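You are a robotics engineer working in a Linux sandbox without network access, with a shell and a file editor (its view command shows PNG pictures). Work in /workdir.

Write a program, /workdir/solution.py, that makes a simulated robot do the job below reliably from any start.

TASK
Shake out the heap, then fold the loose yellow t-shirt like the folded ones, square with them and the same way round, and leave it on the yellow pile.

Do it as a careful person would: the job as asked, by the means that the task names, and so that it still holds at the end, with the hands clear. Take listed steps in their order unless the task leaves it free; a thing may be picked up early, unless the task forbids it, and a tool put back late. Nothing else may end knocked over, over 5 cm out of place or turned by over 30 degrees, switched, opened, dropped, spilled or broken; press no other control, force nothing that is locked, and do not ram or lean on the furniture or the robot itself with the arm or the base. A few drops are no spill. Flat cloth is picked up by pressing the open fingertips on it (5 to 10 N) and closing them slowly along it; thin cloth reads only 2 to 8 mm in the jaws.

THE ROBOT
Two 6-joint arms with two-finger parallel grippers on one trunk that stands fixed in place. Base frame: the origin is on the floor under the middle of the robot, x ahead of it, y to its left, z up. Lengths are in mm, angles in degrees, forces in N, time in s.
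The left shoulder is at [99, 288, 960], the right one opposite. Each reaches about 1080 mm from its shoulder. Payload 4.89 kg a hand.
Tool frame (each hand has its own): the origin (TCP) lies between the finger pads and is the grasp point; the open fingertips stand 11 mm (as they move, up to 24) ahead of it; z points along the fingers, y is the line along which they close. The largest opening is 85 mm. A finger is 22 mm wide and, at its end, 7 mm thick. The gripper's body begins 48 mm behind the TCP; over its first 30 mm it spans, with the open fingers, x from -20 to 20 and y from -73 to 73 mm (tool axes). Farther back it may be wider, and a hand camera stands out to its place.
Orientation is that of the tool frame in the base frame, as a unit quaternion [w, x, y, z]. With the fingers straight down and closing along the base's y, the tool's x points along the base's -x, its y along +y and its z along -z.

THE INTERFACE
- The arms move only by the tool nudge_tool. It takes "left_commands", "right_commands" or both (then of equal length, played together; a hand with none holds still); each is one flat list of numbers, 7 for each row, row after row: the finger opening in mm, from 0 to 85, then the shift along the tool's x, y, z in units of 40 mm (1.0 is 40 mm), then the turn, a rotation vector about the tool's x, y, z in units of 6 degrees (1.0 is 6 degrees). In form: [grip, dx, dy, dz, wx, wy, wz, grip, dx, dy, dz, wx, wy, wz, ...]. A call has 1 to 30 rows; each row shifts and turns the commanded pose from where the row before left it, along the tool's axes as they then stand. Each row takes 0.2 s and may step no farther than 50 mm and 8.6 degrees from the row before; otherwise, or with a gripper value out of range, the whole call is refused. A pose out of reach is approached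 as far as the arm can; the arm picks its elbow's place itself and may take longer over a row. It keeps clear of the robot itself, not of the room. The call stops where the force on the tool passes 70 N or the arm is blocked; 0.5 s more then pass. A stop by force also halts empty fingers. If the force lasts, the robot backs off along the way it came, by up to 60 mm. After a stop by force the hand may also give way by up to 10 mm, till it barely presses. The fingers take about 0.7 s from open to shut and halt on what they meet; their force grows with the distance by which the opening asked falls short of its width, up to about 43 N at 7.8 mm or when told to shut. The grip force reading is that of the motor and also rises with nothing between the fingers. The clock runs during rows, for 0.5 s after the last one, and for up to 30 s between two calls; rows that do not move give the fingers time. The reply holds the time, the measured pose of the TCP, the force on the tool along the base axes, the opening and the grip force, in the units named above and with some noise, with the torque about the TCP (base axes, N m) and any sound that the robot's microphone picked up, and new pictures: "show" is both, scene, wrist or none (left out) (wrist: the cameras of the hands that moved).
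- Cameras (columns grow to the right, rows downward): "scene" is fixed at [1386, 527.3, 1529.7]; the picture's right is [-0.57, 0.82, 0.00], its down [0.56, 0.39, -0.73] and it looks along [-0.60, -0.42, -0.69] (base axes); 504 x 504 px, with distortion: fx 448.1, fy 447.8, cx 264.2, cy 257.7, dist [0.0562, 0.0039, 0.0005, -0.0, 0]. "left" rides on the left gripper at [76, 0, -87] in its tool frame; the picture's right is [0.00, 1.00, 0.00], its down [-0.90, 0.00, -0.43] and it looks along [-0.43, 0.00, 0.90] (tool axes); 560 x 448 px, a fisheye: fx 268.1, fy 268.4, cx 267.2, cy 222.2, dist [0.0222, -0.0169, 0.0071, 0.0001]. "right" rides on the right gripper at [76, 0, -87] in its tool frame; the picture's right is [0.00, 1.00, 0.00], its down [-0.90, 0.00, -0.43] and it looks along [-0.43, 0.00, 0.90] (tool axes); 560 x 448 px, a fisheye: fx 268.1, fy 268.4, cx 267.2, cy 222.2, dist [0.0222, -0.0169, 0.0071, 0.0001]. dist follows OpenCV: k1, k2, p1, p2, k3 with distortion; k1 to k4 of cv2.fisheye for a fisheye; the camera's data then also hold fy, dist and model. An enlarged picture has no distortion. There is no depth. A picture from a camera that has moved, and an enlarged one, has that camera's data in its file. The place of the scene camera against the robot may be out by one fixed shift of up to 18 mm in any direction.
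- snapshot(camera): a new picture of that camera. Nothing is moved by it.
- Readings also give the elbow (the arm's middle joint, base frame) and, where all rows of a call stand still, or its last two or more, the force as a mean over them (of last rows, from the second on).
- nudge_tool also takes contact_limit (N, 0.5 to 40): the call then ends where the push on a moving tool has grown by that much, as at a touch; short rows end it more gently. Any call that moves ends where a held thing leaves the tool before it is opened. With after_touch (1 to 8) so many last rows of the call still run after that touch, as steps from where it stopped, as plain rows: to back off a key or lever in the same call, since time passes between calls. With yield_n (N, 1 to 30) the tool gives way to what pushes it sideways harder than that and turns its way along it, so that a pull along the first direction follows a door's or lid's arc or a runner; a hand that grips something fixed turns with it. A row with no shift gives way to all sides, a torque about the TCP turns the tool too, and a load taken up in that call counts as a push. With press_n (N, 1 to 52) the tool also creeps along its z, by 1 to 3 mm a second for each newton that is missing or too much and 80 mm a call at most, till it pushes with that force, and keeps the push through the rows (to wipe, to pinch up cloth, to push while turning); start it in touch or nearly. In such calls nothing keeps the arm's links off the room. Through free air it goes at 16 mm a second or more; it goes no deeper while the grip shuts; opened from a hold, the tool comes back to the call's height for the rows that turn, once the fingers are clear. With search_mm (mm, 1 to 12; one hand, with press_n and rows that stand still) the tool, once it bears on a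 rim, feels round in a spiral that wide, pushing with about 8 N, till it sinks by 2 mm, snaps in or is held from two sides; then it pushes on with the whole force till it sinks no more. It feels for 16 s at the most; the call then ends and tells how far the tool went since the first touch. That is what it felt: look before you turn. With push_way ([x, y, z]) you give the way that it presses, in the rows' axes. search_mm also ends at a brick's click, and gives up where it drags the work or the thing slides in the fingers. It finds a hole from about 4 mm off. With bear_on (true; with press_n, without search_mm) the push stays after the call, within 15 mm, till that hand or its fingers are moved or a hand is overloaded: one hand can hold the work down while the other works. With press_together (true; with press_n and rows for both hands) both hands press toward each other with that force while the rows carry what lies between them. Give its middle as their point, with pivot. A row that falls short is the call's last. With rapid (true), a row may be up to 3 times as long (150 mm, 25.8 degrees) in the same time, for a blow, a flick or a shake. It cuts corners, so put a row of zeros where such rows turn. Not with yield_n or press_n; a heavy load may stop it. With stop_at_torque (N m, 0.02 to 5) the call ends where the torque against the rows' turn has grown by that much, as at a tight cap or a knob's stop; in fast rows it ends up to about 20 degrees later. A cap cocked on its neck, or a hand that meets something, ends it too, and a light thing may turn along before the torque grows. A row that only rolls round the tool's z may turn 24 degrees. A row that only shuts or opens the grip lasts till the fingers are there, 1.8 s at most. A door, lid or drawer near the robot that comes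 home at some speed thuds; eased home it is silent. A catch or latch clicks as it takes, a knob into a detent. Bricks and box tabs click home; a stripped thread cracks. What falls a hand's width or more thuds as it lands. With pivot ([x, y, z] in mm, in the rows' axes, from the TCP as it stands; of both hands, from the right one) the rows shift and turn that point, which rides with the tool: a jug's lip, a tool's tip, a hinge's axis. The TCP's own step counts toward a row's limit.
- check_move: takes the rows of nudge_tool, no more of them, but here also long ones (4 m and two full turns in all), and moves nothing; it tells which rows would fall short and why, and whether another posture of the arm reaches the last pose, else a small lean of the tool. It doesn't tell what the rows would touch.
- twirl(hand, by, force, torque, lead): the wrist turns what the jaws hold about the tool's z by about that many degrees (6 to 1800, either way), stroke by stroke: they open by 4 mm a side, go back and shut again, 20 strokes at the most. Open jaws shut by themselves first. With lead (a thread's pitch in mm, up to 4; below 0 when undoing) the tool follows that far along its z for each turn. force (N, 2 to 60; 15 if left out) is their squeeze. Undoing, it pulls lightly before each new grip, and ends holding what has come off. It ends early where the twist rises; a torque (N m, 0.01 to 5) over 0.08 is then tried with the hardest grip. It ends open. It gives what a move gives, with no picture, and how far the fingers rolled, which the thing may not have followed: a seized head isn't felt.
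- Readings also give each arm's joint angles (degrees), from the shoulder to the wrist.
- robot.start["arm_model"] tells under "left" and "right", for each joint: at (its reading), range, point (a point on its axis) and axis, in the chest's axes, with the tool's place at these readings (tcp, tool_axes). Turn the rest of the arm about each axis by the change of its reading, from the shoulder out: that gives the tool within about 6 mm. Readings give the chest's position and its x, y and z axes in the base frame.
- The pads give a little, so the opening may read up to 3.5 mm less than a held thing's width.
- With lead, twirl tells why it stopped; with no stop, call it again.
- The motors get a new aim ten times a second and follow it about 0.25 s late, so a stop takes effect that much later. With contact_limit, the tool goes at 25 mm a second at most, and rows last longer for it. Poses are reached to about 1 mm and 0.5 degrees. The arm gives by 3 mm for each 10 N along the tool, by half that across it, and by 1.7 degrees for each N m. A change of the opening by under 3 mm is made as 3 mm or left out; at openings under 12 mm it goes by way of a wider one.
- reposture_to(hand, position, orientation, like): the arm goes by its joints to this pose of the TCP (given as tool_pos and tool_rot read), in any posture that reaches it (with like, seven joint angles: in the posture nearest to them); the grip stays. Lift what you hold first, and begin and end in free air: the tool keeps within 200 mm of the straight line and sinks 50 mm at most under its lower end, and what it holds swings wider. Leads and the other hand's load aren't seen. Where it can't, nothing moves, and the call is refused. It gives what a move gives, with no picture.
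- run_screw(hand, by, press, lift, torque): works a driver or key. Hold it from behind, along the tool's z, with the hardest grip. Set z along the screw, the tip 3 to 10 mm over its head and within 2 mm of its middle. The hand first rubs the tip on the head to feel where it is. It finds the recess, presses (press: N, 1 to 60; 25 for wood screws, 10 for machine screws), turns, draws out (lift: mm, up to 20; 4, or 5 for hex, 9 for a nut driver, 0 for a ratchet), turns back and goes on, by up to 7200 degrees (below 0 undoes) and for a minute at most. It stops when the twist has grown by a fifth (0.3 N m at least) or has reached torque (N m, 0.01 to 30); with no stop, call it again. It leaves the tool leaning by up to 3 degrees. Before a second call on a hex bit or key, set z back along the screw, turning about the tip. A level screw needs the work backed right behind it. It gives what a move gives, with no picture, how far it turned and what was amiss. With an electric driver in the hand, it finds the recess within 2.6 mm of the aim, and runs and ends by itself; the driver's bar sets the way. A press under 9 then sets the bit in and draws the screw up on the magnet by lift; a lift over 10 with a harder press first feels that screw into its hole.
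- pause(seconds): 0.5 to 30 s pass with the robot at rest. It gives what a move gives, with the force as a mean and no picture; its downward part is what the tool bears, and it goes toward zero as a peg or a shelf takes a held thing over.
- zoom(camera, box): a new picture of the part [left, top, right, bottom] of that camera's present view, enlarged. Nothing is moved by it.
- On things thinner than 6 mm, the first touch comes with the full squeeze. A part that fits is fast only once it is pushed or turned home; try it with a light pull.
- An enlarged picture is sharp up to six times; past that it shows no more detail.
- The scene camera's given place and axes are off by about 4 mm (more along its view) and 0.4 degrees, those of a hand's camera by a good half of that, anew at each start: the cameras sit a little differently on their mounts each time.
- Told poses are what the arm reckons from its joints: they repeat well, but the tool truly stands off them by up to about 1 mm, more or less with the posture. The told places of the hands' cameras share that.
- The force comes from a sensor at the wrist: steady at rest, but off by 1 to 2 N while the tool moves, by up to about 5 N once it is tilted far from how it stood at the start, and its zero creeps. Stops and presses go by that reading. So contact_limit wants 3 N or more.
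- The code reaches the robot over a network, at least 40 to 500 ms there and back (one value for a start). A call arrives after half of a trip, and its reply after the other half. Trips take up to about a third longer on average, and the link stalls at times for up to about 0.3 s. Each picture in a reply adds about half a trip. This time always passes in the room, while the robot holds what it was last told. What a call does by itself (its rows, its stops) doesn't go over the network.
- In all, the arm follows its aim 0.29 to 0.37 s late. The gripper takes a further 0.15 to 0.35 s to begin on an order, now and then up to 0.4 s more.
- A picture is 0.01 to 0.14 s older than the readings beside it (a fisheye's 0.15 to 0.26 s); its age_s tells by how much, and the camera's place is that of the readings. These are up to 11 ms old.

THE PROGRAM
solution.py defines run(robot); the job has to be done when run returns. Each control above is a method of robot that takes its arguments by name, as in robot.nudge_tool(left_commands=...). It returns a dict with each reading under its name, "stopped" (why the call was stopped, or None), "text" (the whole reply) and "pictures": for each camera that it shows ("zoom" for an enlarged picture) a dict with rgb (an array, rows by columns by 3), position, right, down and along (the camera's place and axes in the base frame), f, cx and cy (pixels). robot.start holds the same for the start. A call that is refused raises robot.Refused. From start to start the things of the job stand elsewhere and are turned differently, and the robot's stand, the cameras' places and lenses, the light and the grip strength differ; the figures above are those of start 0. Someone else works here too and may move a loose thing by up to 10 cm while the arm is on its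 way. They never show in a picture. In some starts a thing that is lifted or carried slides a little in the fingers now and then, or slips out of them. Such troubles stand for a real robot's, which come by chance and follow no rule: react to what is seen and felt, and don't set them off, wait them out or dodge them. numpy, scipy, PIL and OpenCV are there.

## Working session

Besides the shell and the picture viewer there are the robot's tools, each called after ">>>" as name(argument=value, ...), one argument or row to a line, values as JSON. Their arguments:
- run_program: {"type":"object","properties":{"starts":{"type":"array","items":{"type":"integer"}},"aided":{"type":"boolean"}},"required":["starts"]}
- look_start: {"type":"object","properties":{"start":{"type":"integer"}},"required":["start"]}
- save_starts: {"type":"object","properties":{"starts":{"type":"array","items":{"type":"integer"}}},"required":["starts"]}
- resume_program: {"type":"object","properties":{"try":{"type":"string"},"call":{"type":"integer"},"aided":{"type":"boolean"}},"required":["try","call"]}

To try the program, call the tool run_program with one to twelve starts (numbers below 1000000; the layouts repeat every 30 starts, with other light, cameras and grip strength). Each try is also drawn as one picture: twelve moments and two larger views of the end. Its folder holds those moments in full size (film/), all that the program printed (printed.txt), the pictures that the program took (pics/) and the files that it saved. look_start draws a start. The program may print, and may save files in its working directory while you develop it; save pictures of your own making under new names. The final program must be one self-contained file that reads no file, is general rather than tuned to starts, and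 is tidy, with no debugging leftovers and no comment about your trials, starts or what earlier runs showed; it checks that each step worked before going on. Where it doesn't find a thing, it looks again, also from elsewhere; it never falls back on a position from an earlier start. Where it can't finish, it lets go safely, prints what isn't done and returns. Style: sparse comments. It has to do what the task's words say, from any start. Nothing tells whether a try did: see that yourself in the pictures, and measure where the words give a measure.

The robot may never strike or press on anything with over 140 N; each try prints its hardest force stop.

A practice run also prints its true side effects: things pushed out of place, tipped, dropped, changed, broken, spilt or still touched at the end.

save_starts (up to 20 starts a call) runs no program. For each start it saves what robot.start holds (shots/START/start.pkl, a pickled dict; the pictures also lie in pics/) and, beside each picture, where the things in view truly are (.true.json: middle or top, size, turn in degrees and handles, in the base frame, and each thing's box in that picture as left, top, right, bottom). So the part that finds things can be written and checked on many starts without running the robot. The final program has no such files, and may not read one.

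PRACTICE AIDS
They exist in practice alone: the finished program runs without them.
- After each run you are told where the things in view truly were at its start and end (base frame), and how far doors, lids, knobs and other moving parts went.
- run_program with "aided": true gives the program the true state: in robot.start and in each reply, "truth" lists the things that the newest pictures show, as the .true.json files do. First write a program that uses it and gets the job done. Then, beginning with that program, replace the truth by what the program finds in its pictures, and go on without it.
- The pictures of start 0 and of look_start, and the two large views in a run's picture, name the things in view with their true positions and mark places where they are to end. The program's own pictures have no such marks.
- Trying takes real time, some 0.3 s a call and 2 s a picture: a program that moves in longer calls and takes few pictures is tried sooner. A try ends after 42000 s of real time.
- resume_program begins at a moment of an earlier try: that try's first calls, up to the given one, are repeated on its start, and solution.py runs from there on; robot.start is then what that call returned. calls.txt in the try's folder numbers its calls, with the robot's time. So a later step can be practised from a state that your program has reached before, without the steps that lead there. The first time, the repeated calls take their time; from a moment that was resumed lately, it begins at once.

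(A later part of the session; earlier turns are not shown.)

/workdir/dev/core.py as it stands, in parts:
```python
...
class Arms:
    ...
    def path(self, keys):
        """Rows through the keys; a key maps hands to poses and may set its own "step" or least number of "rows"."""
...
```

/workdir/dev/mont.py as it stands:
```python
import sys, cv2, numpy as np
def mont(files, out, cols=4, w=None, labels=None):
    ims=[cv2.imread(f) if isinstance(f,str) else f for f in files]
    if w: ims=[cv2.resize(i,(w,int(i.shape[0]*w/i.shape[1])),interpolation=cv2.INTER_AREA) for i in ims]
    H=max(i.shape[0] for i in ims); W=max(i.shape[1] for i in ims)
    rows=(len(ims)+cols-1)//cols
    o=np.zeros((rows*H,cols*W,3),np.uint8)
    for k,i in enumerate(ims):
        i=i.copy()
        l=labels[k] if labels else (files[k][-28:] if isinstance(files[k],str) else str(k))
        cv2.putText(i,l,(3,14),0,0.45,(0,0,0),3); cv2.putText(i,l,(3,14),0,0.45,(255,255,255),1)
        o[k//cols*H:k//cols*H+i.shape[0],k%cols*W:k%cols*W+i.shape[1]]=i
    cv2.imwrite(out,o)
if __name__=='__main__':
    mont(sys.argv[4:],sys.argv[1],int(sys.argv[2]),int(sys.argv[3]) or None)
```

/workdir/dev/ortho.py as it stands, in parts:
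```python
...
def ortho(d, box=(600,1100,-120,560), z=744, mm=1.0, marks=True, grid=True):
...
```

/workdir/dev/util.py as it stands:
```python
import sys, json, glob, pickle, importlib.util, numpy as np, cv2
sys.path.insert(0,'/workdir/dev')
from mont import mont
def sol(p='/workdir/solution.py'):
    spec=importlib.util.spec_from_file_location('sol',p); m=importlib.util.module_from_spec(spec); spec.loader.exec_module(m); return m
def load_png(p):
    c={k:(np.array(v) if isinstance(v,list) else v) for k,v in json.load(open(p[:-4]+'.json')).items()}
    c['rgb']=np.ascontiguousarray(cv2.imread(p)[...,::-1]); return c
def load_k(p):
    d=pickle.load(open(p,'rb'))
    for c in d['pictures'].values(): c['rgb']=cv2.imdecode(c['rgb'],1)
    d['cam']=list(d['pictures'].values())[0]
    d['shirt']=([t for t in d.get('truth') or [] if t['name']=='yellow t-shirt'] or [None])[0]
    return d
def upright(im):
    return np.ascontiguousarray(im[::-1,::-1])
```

View /workdir/view/a.png

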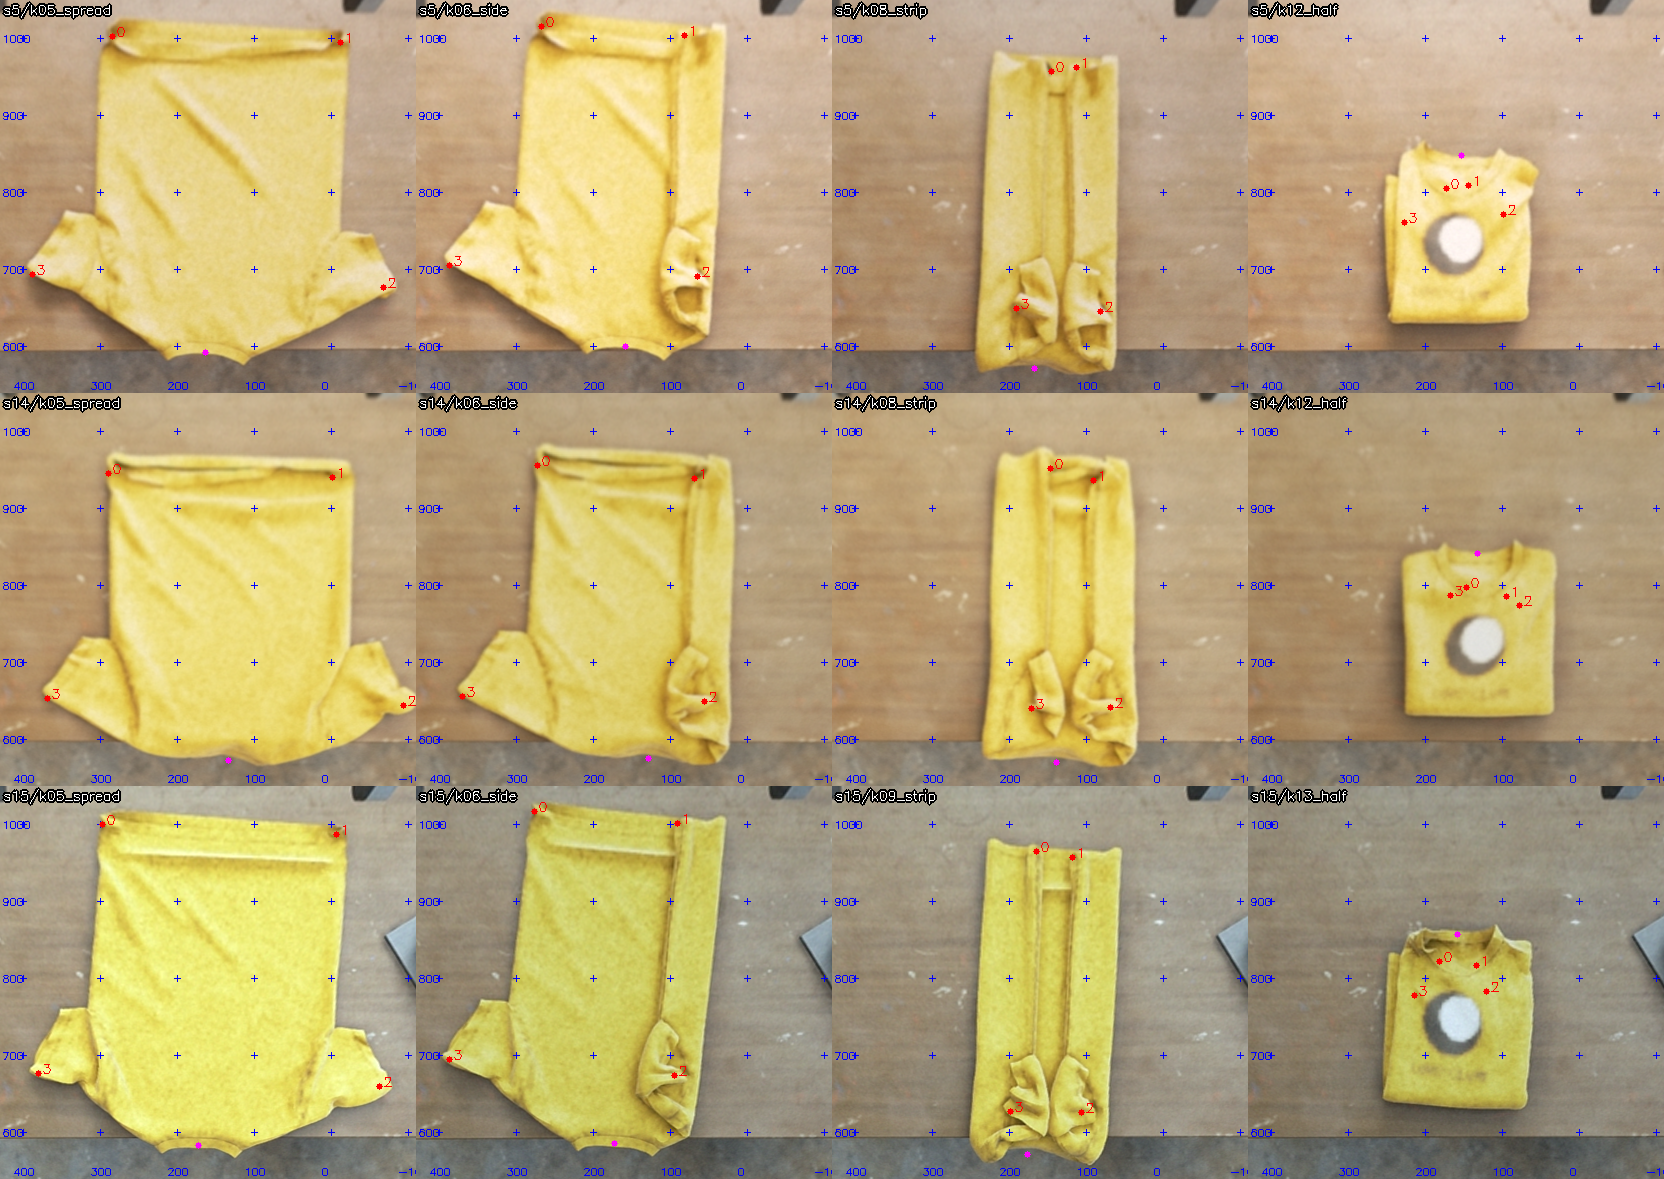

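View /workdir/view/b.png

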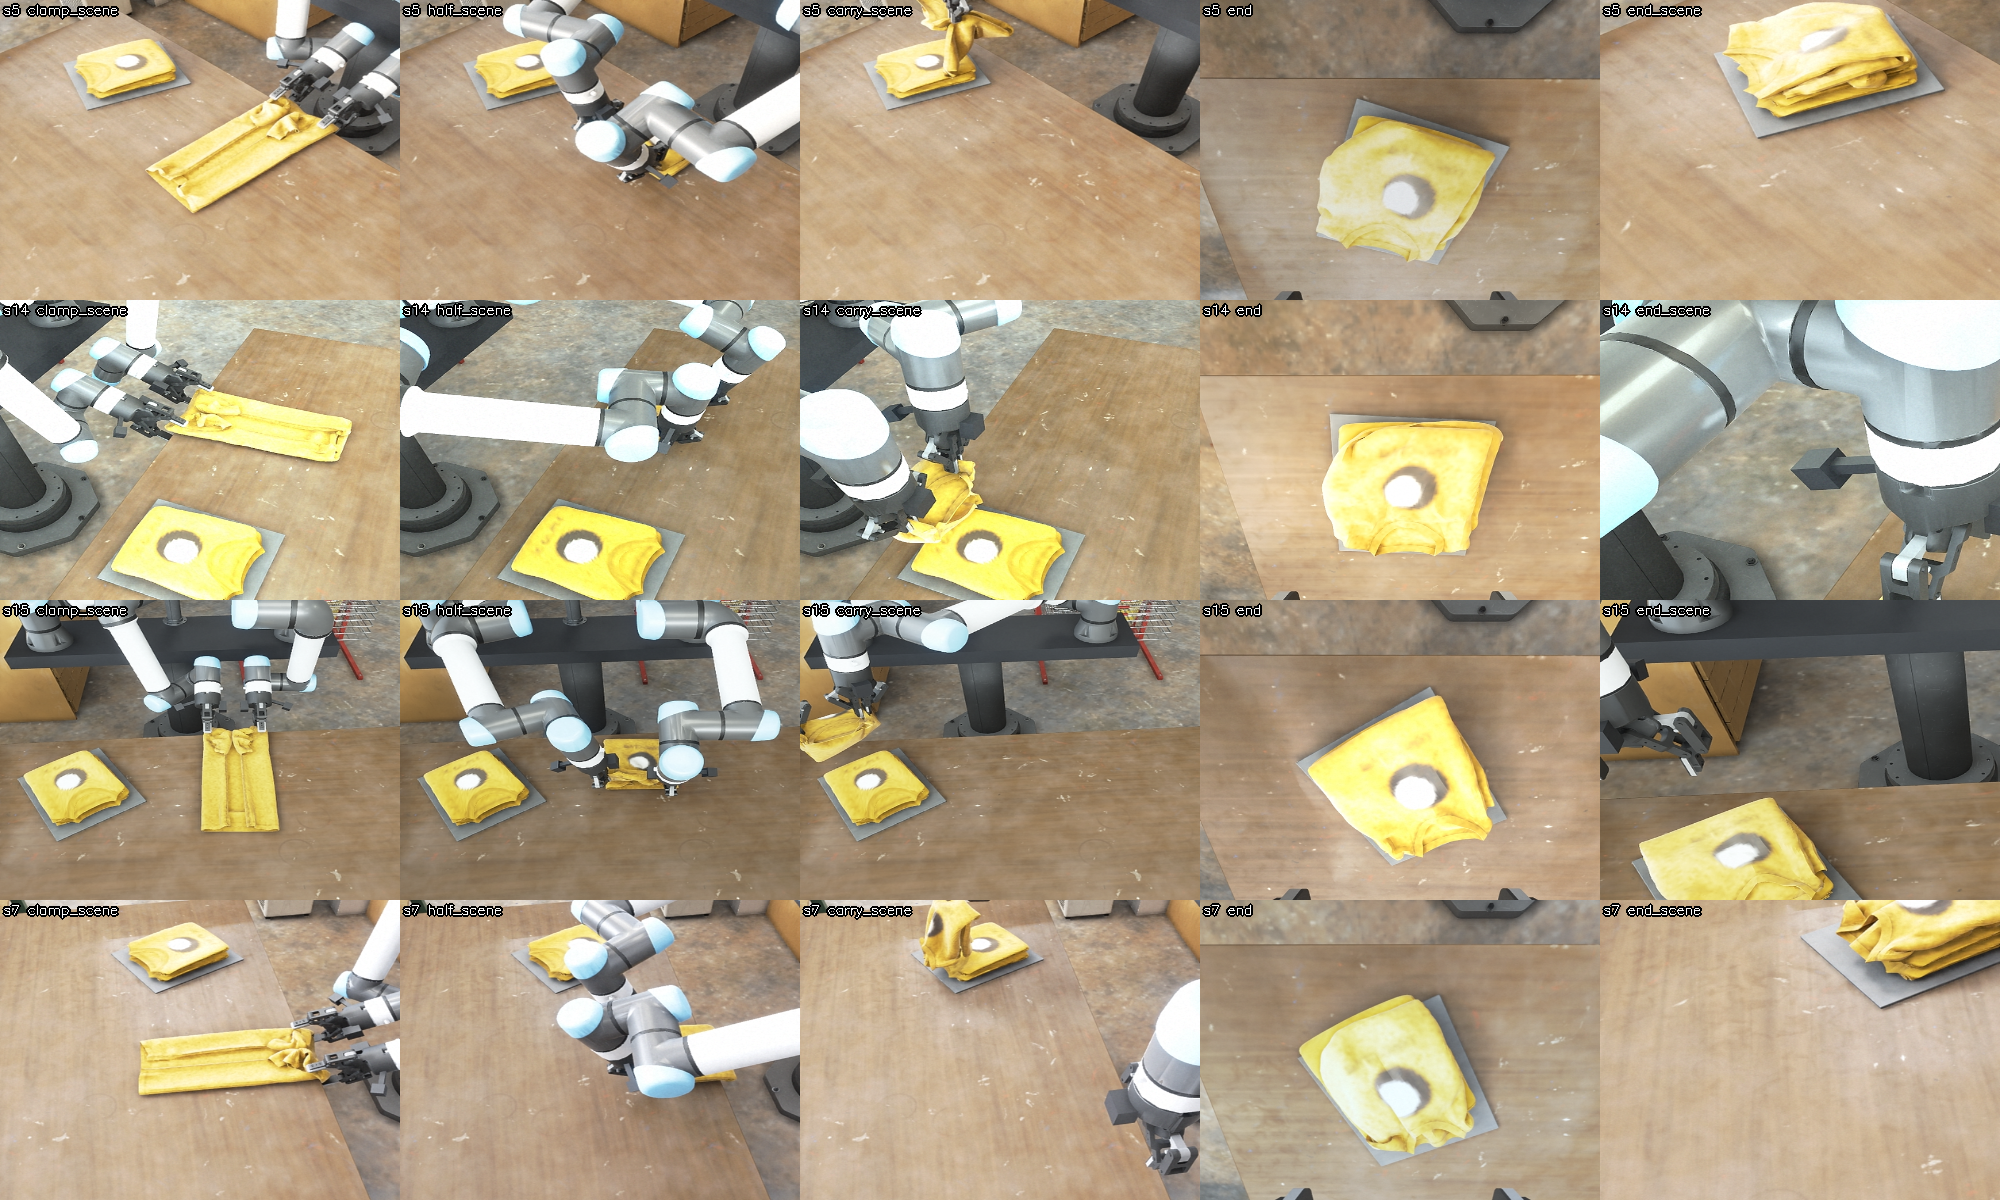

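```bash
cd /workdir; python - <<'EOF'
import sys; sys.path.insert(0,'/workdir/dev')
from util import *
from ortho import ortho
ims=[];labs=[]
for s in (5,14,15,7):
    d0=load_k(sorted(glob.glob(f'/workdir/runs/015_start{s}/k*_pile.pkl'))[-1])
    d=load_k(sorted(glob.glob(f'/workdir/runs/015_start{s}/k*_end.pkl'))[0])
    c=d['cam']['position'][:2]+[50,0]
    box=(int(c[0]-170),int(c[0]+170),int(c[1]-170),int(c[1]+170))
    ims+= [ortho(d0,box,z=780,mm=0.8,marks=False)[0], ortho(d,box,z=800,mm=0.8)[0]]; labs+=[f's{s} pile',f's{s} end']
mont(ims,'view/a.png',4,None,labs)
EOF
ls runs/015_start14/film; for s in 5 14 15 7; do echo == $s; grep -A40 "^packet" runs/015_start$s/log.txt | cut -c1-200 | grep -v "^PIC"; done
```

```text
00_0s.png
01_17s.png
02_30s.png
03_35s.png
04_48s.png
05_65s.png
06_82s.png
07_97s.png
08_114s.png
09_121s.png
10_138s.png
11_145s.png
== 5
packet [632.1, 158.8] -0.14 length 221.84 width 176.24 188.16 out 8.26
pinch left [806.1, 231.7, 761.2, -0.1, -0.0, -4.0, 56.0] right [805.7, 85.0, 761.2, -0.1, 0.0, 4.0, 56.0]
  call n=12/12  t=140.1 (+5.1, real 86) l [807, 232, 765] e2 F[-1, 0, 5] g57.2 r [806, 86, 767] e4 F[-2, 0, 8] g57.2 
      T [[805, 173, 747], [808, 145, 744], [776, 99, 752], [761, 227, 750]] [854.0, 156.0, 742.0] 0.28 777.0
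  call n=8/8 {'press_n': 7} t=143.3 (+3.2, real 184) l [806, 230, 770] e4 F[0, -7, 9] g5.5 r [804, 89, 770] e3 F[1, 7, 7] g5.5 
      T [[804, 179, 745], [809, 147, 743], [773, 102, 746], [761, 230, 754]] [845.0, 159.0, 743.0] 0.25 776.0
  call n=16/16  t=147.5 (+4.2, real 209) l [722, -175, 999] e4 F[-2, -7, 0] g5.2 r [682, -313, 1003] e4 F[2, 8, 0] g4.8 
      T [[727, -206, 939], [774, -168, 790], [710, -323, 884], [681, -168, 966]] [739.0, -255.0, 978.0] 0.17 1003.0
  call n=21/21  t=154.1 (+6.6, real 153) l [699, 203, 1053] e4 F[-1, 0, 0] g84.8 r [803, -269, 1079] e2 F[-1, 0, 0] g85.2 
      T [[840, -261, 789], [773, -165, 783], [767, -330, 788], [819, -203, 810]] [880.0, -297.0, 789.0] 0.28 838.0
pile [783.8, -265.4] 341.37 224.29 1.0 7148.0
== 14
packet [632.1, 130.6] 0.46 length 214.29 width 184.83 192.59 out 2.08
pinch left [797.8, 205.3, 761.2, 0.5, 0.0, -4.0, 56.0] right [798.9, 58.6, 761.2, 0.5, -0.0, 4.0, 56.0]
  call n=13/13  t=130.7 (+3.9, real 41) l [797, 205, 766] e3 F[-1, -1, 9] g56.8 r [800, 60, 767] e4 F[-3, 0, 6] g56.8 
      T [[798, 145, 745], [787, 99, 743], [769, 74, 748], [788, 166, 746]] [849.0, 134.0, 742.0] 0.28 774.0
  call n=8/8 {'press_n': 7} t=133.8 (+3.1, real 189) l [796, 201, 772] e5 F[0, -11, 9] g7.5 r [799, 63, 773] e4 F[1, 10, 8] g6.8 
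      T [[798, 143, 745], [786, 90, 743], [765, 67, 747], [787, 164, 747]] [843.0, 129.0, 744.0] 0.25 783.0
  call n=15/15  t=137.5 (+3.7, real 253) l [701, -224, 988] e7 F[0, -11, 0] g6.8 r [701, -368, 997] e5 F[-2, 10, 0] g6.5 
      T [[717, -234, 904], [709, -180, 764], [726, -343, 893], [704, -247, 924]] [746.0, -302.0, 969.0] 0.16 1006.0
  call n=21/21  t=144.5 (+7.0, real 205) l [700, 202, 1053] e3 F[0, 0, 0] g85.2 r [806, -303, 1080] e4 F[-1, 0, 1] g85.2 
      T [[830, -242, 789], [704, -180, 755], [775, -360, 788], [834, -271, 797]] [890.0, -293.0, 789.0] 0.3 835.0
pile [806.6, -292.8] 89.63 137.84 0.98 11040.0
== 15
packet [634.3, 163.0] -2.51 length 225.61 width 185.28 185.69 out 2.55
pinch left [814.9, 228.5, 761.2, -2.5, -0.2, -4.0, 56.0] right [808.5, 82.0, 761.2, -2.5, 0.2, 4.0, 56.0]
  call n=12/12  t=135.6 (+4.0, real 38) l [814, 228, 765] e2 F[-1, 0, 7] g56.8 r [809, 82, 765] e2 F[0, 0, 4] g56.8 
      T [[823, 182, 744], [816, 133, 749], [786, 120, 746], [779, 214, 748]] [858.0, 160.0, 758.0] 0.27 793.0
  call n=8/8 {'press_n': 7} t=138.7 (+3.1, real 166) l [813, 225, 771] e5 F[0, -8, 8] g6.8 r [808, 85, 770] e4 F[3, 7, 9] g4.0 
      T [[822, 185, 745], [816, 126, 746], [785, 116, 747], [778, 215, 746]] [859.0, 152.0, 752.0] 0.26 778.0
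  call n=17/17  t=142.9 (+4.2, real 210) l [691, -217, 999] e6 F[4, -7, 1] g6.5 r [770, -338, 1007] e4 F[-4, 7, 0] g3.5 
      T [[727, -240, 963], [756, -292, 973], [747, -318, 952], [676, -248, 963]] [774.0, -252.0, 977.0] 0.15 1012.0
  call n=21/21  t=149.9 (+7.0, real 180) l [698, 203, 1052] e3 F[0, 0, 0] g85.2 r [827, -238, 1080] e4 F[0, 0, 0] g84.8 
      T [[845, -169, 800], [876, -208, 796], [840, -253, 803], [791, -165, 798]] [897.0, -169.0, 789.0] 0.28 825.0
pile [784.2, -243.1] 301.85 264.16 0.96 9488.0
== 7
packet [562.6, 169.2] -1.74 length 176.77 width 174.7 178.71 out 4.78
deep 20.39
  call n=30/30  t=158.2 (+7.2, real 19) l [699, 520, 1100] e1 F[0, 0, 0] g85.3 r [530, 169, 752] e2 F[4, -2, -1] g85.3 
      T [[731, 181, 754], [717, 143, 747], [695, 94, 755], [696, 210, 754]] [699.0, 168.0, 781.0] 0.22 804.0
  call n=2/2  t=159.3 (+1.1, real 3) l [699, 520, 1100] e1 F[0, 0, 0] g85.3 r [580, 167, 752] e2 F[3, -2, -1] g85.3 
      T [[731, 181, 754], [717, 143, 747], [695, 94, 755], [696, 210, 754]] [699.0, 168.0, 781.0] 0.22 804.0
  call n=9/9  t=163.1 (+3.8, real 97) l [699, 520, 1100] e1 F[0, 0, 0] g85.3 r [560, 168, 759] e2 F[4, -2, -1] g3.5 
      T [[731, 180, 754], [716, 143, 747], [693, 94, 755], [696, 209, 754]] [698.0, 168.0, 779.0] 0.22 805.0
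  call n=18/18  t=167.4 (+4.3, real 104) l [700, 520, 1100] e1 F[0, 0, -1] g85.3 r [855, -248, 993] e1 F[3, -2, 0] g3.5 
      T [[875, -213, 842], [886, -237, 829], [861, -275, 810], [867, -192, 867]] [945.0, -188.0, 805.0] 0.12 998.0
  call n=30/30  t=174.9 (+7.5, real 83) l [700, 370, 1076] e1 F[0, 0, 0] g85.3 r [765, -301, 998] e1 F[1, -1, 0] g85.3 
      T [[837, -240, 807], [855, -260, 793], [828, -287, 788], [818, -224, 806]] [920.0, -215.0, 792.0] 0.24 844.0
  call n=17/17  t=179.0 (+4.1, real 8) l [700, 200, 1048] e2 F[0, 0, 0] g85.3 r [846, -266, 1079] e1 F[0, 0, 0] g85.3 
      T [[837, -240, 807], [855, -260, 793], [828, -287, 788], [818, -224, 806]] [920.0, -215.0, 792.0] 0.24 844.0
pile [798.6, -275.6] 27.24 433.02 0.97 4420.0
```

View /workdir/view/a.png

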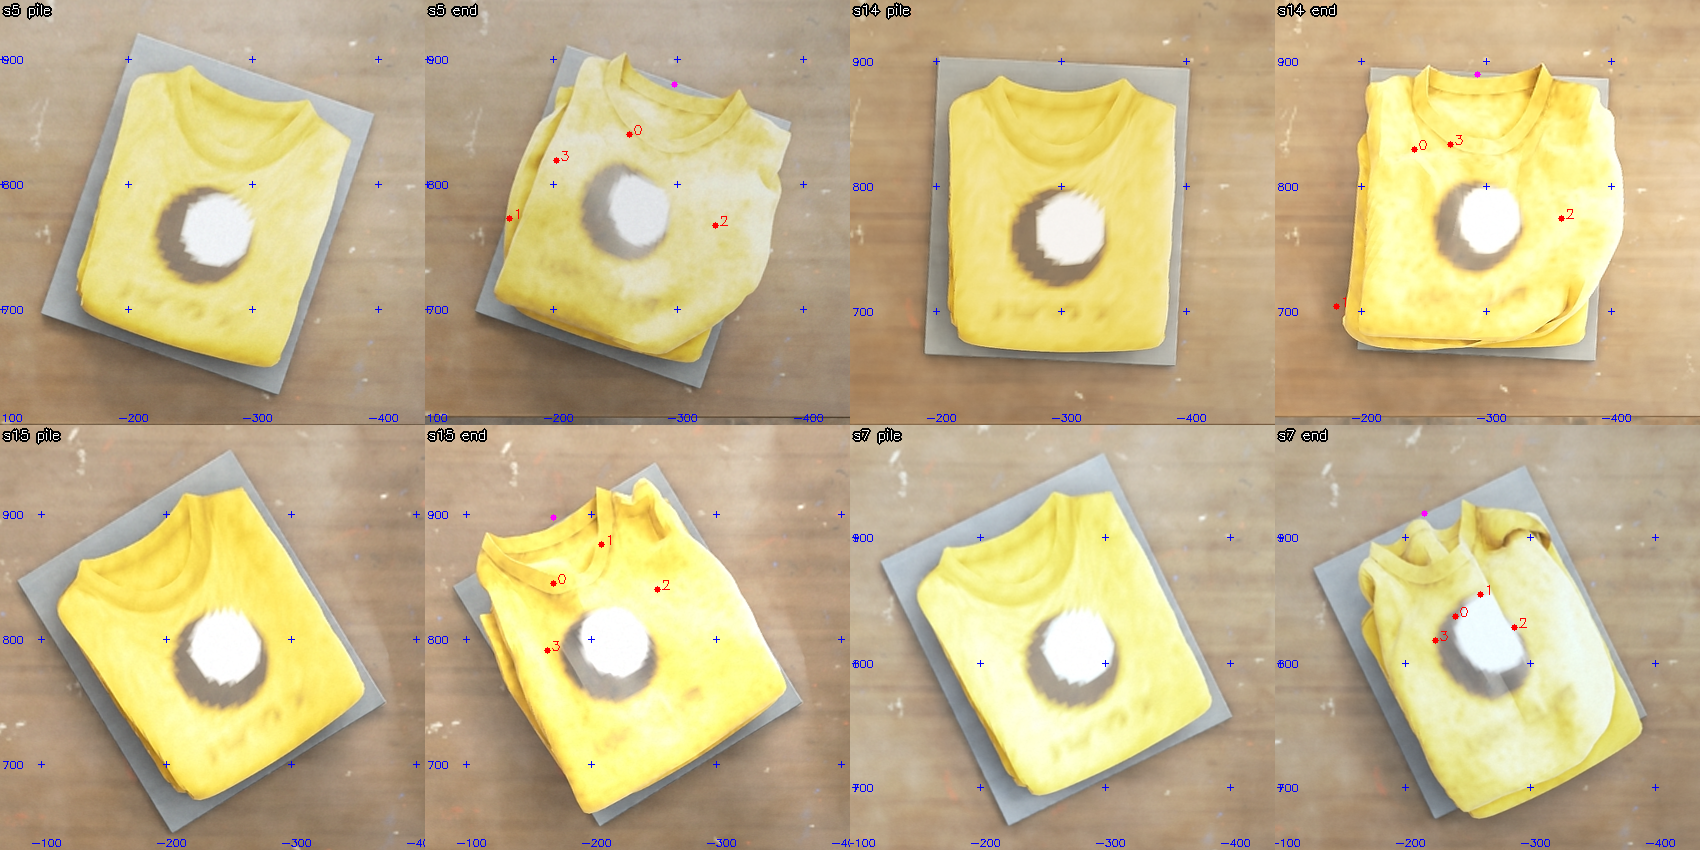

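View /workdir/runs/015_start15/film.png

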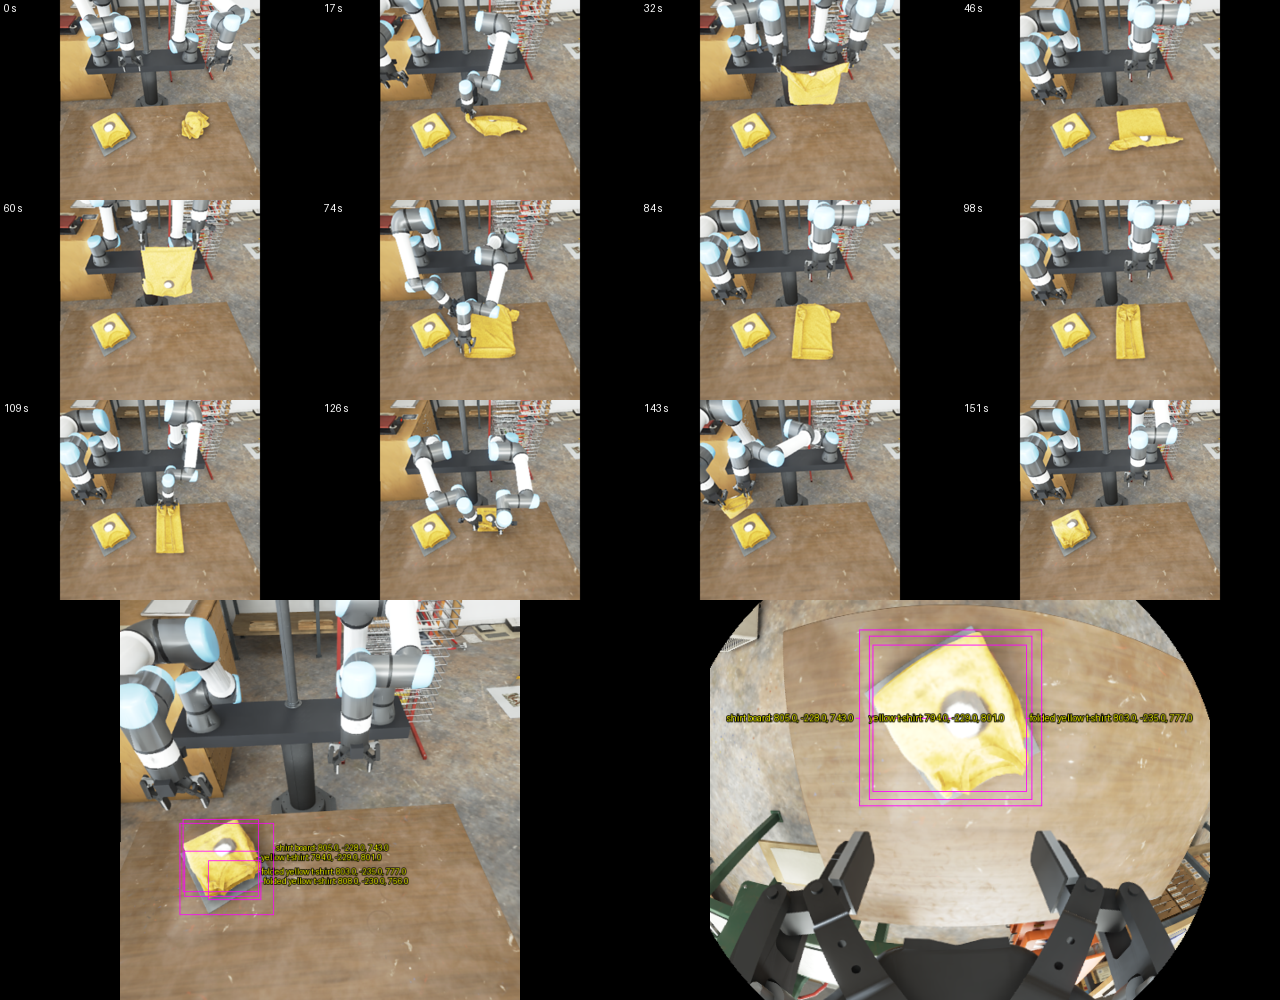

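```bash
cd /workdir; ls; ls dev; wc -l dev/*.py; cat dev/core.py
```

```text
dev
mockrun
pics
runs
shots
solution.py
start0
view
base.py
build.sh
core.py
dbg.py
dry.py
dry_tail.py
exp.py
job.py
job_011.py
kin.py
kview.py
mock.py
mont.py
ortho.py
rows.py
see.py
see_011.py
setvar.py
shape.py
sol_011.py
sol_015.py
t.py
tfit.py
util.py
var12.py
   129 dev/base.py
   267 dev/core.py
    35 dev/dbg.py
   528 dev/dry.py
    29 dev/dry_tail.py
   130 dev/exp.py
   505 dev/job.py
   345 dev/job_011.py
    23 dev/kin.py
    13 dev/kview.py
   189 dev/mock.py
    15 dev/mont.py
    31 dev/ortho.py
    17 dev/rows.py
   220 dev/see.py
   161 dev/see_011.py
     7 dev/setvar.py
     2 dev/shape.py
   807 dev/sol_011.py
  1027 dev/sol_015.py
    14 dev/t.py
    17 dev/tfit.py
    16 dev/util.py
    17 dev/var12.py
  4544 total
import numpy as np
import cv2
from scipy.ndimage import gaussian_filter1d
from scipy.spatial import cKDTree
from scipy.spatial.transform import Rotation

HANDS = ("left", "right")
ARM_BASE = {"left": np.array([60.0, 420.0, 960.0]), "right": np.array([60.0, -420.0, 960.0])}
DOWN = np.diag([-1.0, 1.0, -1.0])
X, Y, Z, YAW, LEAN_X, LEAN_Y, GRIP = range(7)
REACH = 803.0
CAMERA = np.array([76.0, 0.0, -87.0])
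UP = np.array([0, 0, 1.0, 0, 0, 0, 0])


def norm(v):
    return float(np.linalg.norm(v))


def unit(v):
    return np.asarray(v, float) / (norm(v) + 1e-9)


def heading(deg):
    return np.array([np.cos(np.radians(deg)), np.sin(np.radians(deg))])


def azimuth(v):
    return float(np.degrees(np.arctan2(v[1], v[0])))


def across(v):
    return np.array([-v[1], v[0]])


def wrap(deg, period=360.0):
    return (deg + period / 2) % period - period / 2


# ---------------------------------------------------------------- cameras

def project(cam, pts):
    d = np.asarray(pts, float) - cam["position"]
    x, y, z = d @ cam["right"], d @ cam["down"], d @ cam["along"]
    k = cam.get("dist")
    if cam.get("model") == "fisheye":
        r = np.hypot(x, y) + 1e-9
        t = np.arctan2(r, z)
        s = t * (1 + k[0] * t**2 + k[1] * t**4 + k[2] * t**6 + k[3] * t**8) / r
    else:
        s = 1 / np.maximum(z, 1e-3)
        if k is not None:
            q = np.minimum((x * x + y * y) * s * s, 4.0)
            s = s * (1 + k[0] * q + k[1] * q * q)
    return np.stack([cam["cx"] + cam["f"] * x * s, cam["cy"] + cam.get("fy", cam["f"]) * y * s], -1)


def rays(cam, px):
    px = np.asarray(px, float)
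    u, v = (px[..., 0] - cam["cx"]) / cam["f"], (px[..., 1] - cam["cy"]) / cam["f"]
    return u[..., None] * cam["right"] + v[..., None] * cam["down"] + cam["along"]


# ---------------------------------------------------------------- arms

def pose(xy, z, yaw=0.0, lean=(0.0, 0.0), grip=85.0):
    """A pose is the TCP, a turn about the vertical, a lean of the fingers (degrees toward x and y) and an opening."""
    return np.array([xy[0], xy[1], z, yaw, lean[0], lean[1], grip], float)


def moved(q, xy=None, z=None, yaw=None, lean=None, grip=None):
    q = q.copy()
    for where, value in ((slice(0, 2), xy), (Z, z), (YAW, yaw), (slice(4, 6), lean), (GRIP, grip)):
        if value is not None:
            q[where] = value
    return q


def frame(q):
    tilt = cv2.Rodrigues(np.radians([q[LEAN_Y], -q[LEAN_X], 0.0]))[0]
    return tilt @ cv2.Rodrigues(np.radians([0.0, 0.0, q[YAW]]))[0] @ DOWN


def turn_between(A, B):
    return np.degrees(cv2.Rodrigues(A.T @ B)[0].ravel())


def tip_length(opening):
    return float(np.interp(opening, [0, 20, 40, 60, 85], [23.3, 23.7, 22.0, 18.3, 10.3]))


def arm_shape(hand, q):
    """Stretch of the arm from shoulder to wrist, the angle of the first wrist joint, and the arm's middle line."""
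    R = frame(q)
    z, base = R[:, 2], ARM_BASE[hand]
    w = q[:3] - 242 * z - base
    az = np.arctan2(w[1], w[0]) + np.sign(base[1]) * np.arcsin(min(1.0, 133.3 / np.hypot(w[0], w[1])))
    e = np.array([np.cos(az), np.sin(az), 0.0])
    a = unit([-z[2] * e[0], -z[2] * e[1], z[0] * e[0] + z[1] * e[1]])
    w4 = w - 99.7 * a
    u, v = w4 @ e, w4[2]
    stretch = np.hypot(u, v)
    rise = np.arctan2(v, u) + np.arccos(np.clip((stretch**2 + 425**2 - 392**2) / (850 * stretch), -1, 1))
    elbow = 425 * (np.cos(rise) * e + [0, 0, np.sin(rise)])
    line = [q[:3], w + base, w4 + base, u * e + [0, 0, v] + base, elbow + base]
    bend = np.arctan2(u - elbow @ e, v - elbow[2]) % (2 * np.pi) + np.arctan2(a[2], a @ e)
    return stretch, np.degrees(bend), np.array(line)


def within_reach(hand, q, limit=REACH):
    """The pose, leant outward as far as it takes to reach it."""
    out = unit(q[:2] - ARM_BASE[hand][:2])
    q = q.copy()
    while arm_shape(hand, q)[0] > limit and q[4:6] @ out < 88:
        q[4:6] += out
    return q


def tips_at(hand, xy, z, yaw, lean=(0.0, 0.0), grip=0.0):
    """The pose that has the fingertips over xy and the lower one on the level z."""
    q = pose(xy, z, yaw, lean, grip)
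    for again in (True, True, True, False):
        R = frame(q)
        q[:3] = [*xy, z + (grip / 2 + 3) * abs(R[2, 1]) + 10.5 * abs(R[2, 0])] - tip_length(grip) * R[:, 2]
        if again:
            q = within_reach(hand, q)
    return q


def tips(q):
    return q[:3] + tip_length(q[GRIP]) * frame(q)[:, 2]


def pinch_pose(hand, xy, z, closing, opening=60.0, least_tilt=0, most_tilt=32, strict=1.0):
    """Both fingertips on the level z at xy, closing as nearly along the given direction as reach allows."""
    best = None
    radial = azimuth(np.asarray(xy) - ARM_BASE[hand][:2])
    for yaw in azimuth(closing) + np.arange(-360, 361, 7.5):
        if abs(yaw - radial) > 110:
            continue
        cost = strict * abs(wrap(yaw + 90 - azimuth(closing), 180)) + 0.2 * abs(yaw - radial)
        for tilt in range(least_tilt, most_tilt + 1 if abs(yaw - radial) < 60 else 1, 4):
            if best is not None and cost + 0.8 * tilt >= best[0]:
                break
            q = pose(xy, z + 10.5 * np.sin(np.radians(tilt)), yaw, tilt * heading(yaw), opening)
            q[:3] -= tip_length(opening) * frame(q)[:, 2]
            if arm_shape(hand, q)[0] <= REACH - 3:
                best = (cost + 0.8 * tilt, q)
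                break
    return None if best is None else best[1]


def arms_gap(poses):
    """About how far the two arms are apart."""
    balls = []
    for h in HANDS:
        line = arm_shape(h, poses[h])[2]
        line[0] += 0.25 * (line[1] - line[0])
        offset = line[2] - line[3]
        line = np.vstack([line, line[4] + offset, ARM_BASE[h] + offset])
        links = [np.c_[np.linspace(a, b, 8), np.full(8, r)] for a, b, r in zip(line, line[1:], (55, 58, 58, 50, 70, 60))]
        balls.append(np.vstack([*links, [*(poses[h][:3] + frame(poses[h]) @ CAMERA), 28]]))
    a, b = balls[0][:, None], balls[1][None]
    return float((np.linalg.norm(a[..., :3] - b[..., :3], axis=2) - a[..., 3] - b[..., 3]).min())


class Trouble(Exception):
    pass


class Arms:
    """Turns key poses into rows and keeps track of the commanded poses."""

    def __init__(self, robot):
        self.robot = robot
        self.state = robot.start
        self.at = {h: self.measured(h, pose((0, 0), 0)) for h in HANDS}

    def measured(self, hand, like):
        w, x, y, z = self.state[hand + "_tool_rot"]
        R = Rotation.from_quat([x, y, z, w]).as_matrix()
        lean = unit(R[:2, 2]) * np.degrees(np.arccos(np.clip(-R[2, 2], -1, 1)))
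        rest = frame(pose((0, 0), 0, 0, lean)).T @ R
        yaw = like[YAW] + wrap(-azimuth(rest[:2, 0]) - like[YAW])
        p = self.state[hand + "_tool_pos"]
        return pose(p, p[2], yaw, lean, like[GRIP])

    def gap(self, hand):
        return self.state[hand + "_finger_gap"]

    def force(self, hand):
        return np.array(self.state[hand + "_ft_force"])

    def path(self, keys):
        """Rows through the keys; a key maps hands to poses and may set its own "step" or least number of "rows"."""
        now = dict(self.at)
        rows = []
        for key in keys:
            a, b = now, {h: key.get(h, now[h]) for h in HANDS}
            longest = key.get("step", 48)
            most_turn = 8.3 if longest <= 49 else 16.0

            def between(s):
                return {h: within_reach(h, moved(a[h] + s * (b[h] - a[h]), grip=b[h][GRIP])) if h in key else a[h]
                        for h in HANDS}

            def size(p, q):
                return max(max(norm(q[h][:3] - p[h][:3]) / longest,
                               norm(turn_between(frame(p[h]), frame(q[h]))) / most_turn) for h in HANDS)

            ends = between(1.0)
            n = int(np.ceil(max(key.get("rows", 1), size(a, ends), *(abs(b[h][YAW] - a[h][YAW]) / most_turn for h in HANDS))))
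            todo, s0, last = list(np.arange(n, 0, -1) / n), 0.0, a
            while todo:
                row = between(todo[-1])
                if size(last, row) > 1.02 and todo[-1] - s0 > 1e-3:
                    todo.append((s0 + todo[-1]) / 2)
                else:
                    rows.append(row)
                    s0, last = todo.pop(), row
            now = last
        return rows

    def play(self, rows, **options):
        """Runs up to 30 rows in one call, and gives the number of them that were done."""
        commands, rapid = {}, False
        for h in HANDS:
            if all(row[h] is self.at[h] for row in rows):
                continue
            q, flat = self.at[h], []
            for row in rows:
                R = frame(q)
                shift, turn = R.T @ (row[h][:3] - q[:3]), turn_between(R, frame(row[h]))
                rapid |= norm(shift) > 49.9 or norm(turn) > 8.55
                flat += [row[h][GRIP], *(shift / 40), *(turn / 6)]
                q = row[h]
            commands[h] = [float(v) for v in flat]
        if rapid:
            options["rapid"] = True
        self.state = self.robot.nudge_tool(**{h + "_commands": c for h, c in commands.items()}, **options)
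        off = [max(norm(row[h][:3] - self.state[h + "_tool_pos"]) for h in commands) for row in rows]
        cut = self.state["stopped"] or off[-1] > 25
        done = int(np.argmin(off)) if cut else len(rows)
        self.at = dict(rows[min(done, len(rows) - 1)])
        log_call(self, len(rows), done, options)
        for h in commands:
            seen = self.measured(h, self.at[h])
            seen[Z] -= 0.45 * max(self.force(h)[2], 0) * ("press_n" in options)
            if cut or "press_n" in options or (not rapid and norm(seen[:3] - self.at[h][:3]) > 2.5):
                self.at[h] = seen
        return done

    def go(self, *keys, **options):
        """Goes through the keys, and takes the way up again where a call ends early without a hard touch."""
        rows, stops = self.path(keys), 0
        while rows:
            done = self.play(rows[:30], **options)
            if done < len(rows[:30]):
                if "contact_limit" in options:
                    return
                stops += 1
                if stops > 2 or max(norm(self.force(h)) for h in HANDS) > 40:
                    raise Trouble("an arm was held up")
                rest = [{**{h: q for h, q in row.items() if any(h in key for key in keys)}, "step": 48} for row in rows[done:]]
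                rows = self.path(rest)
            else:
                rows = rows[30:]
```

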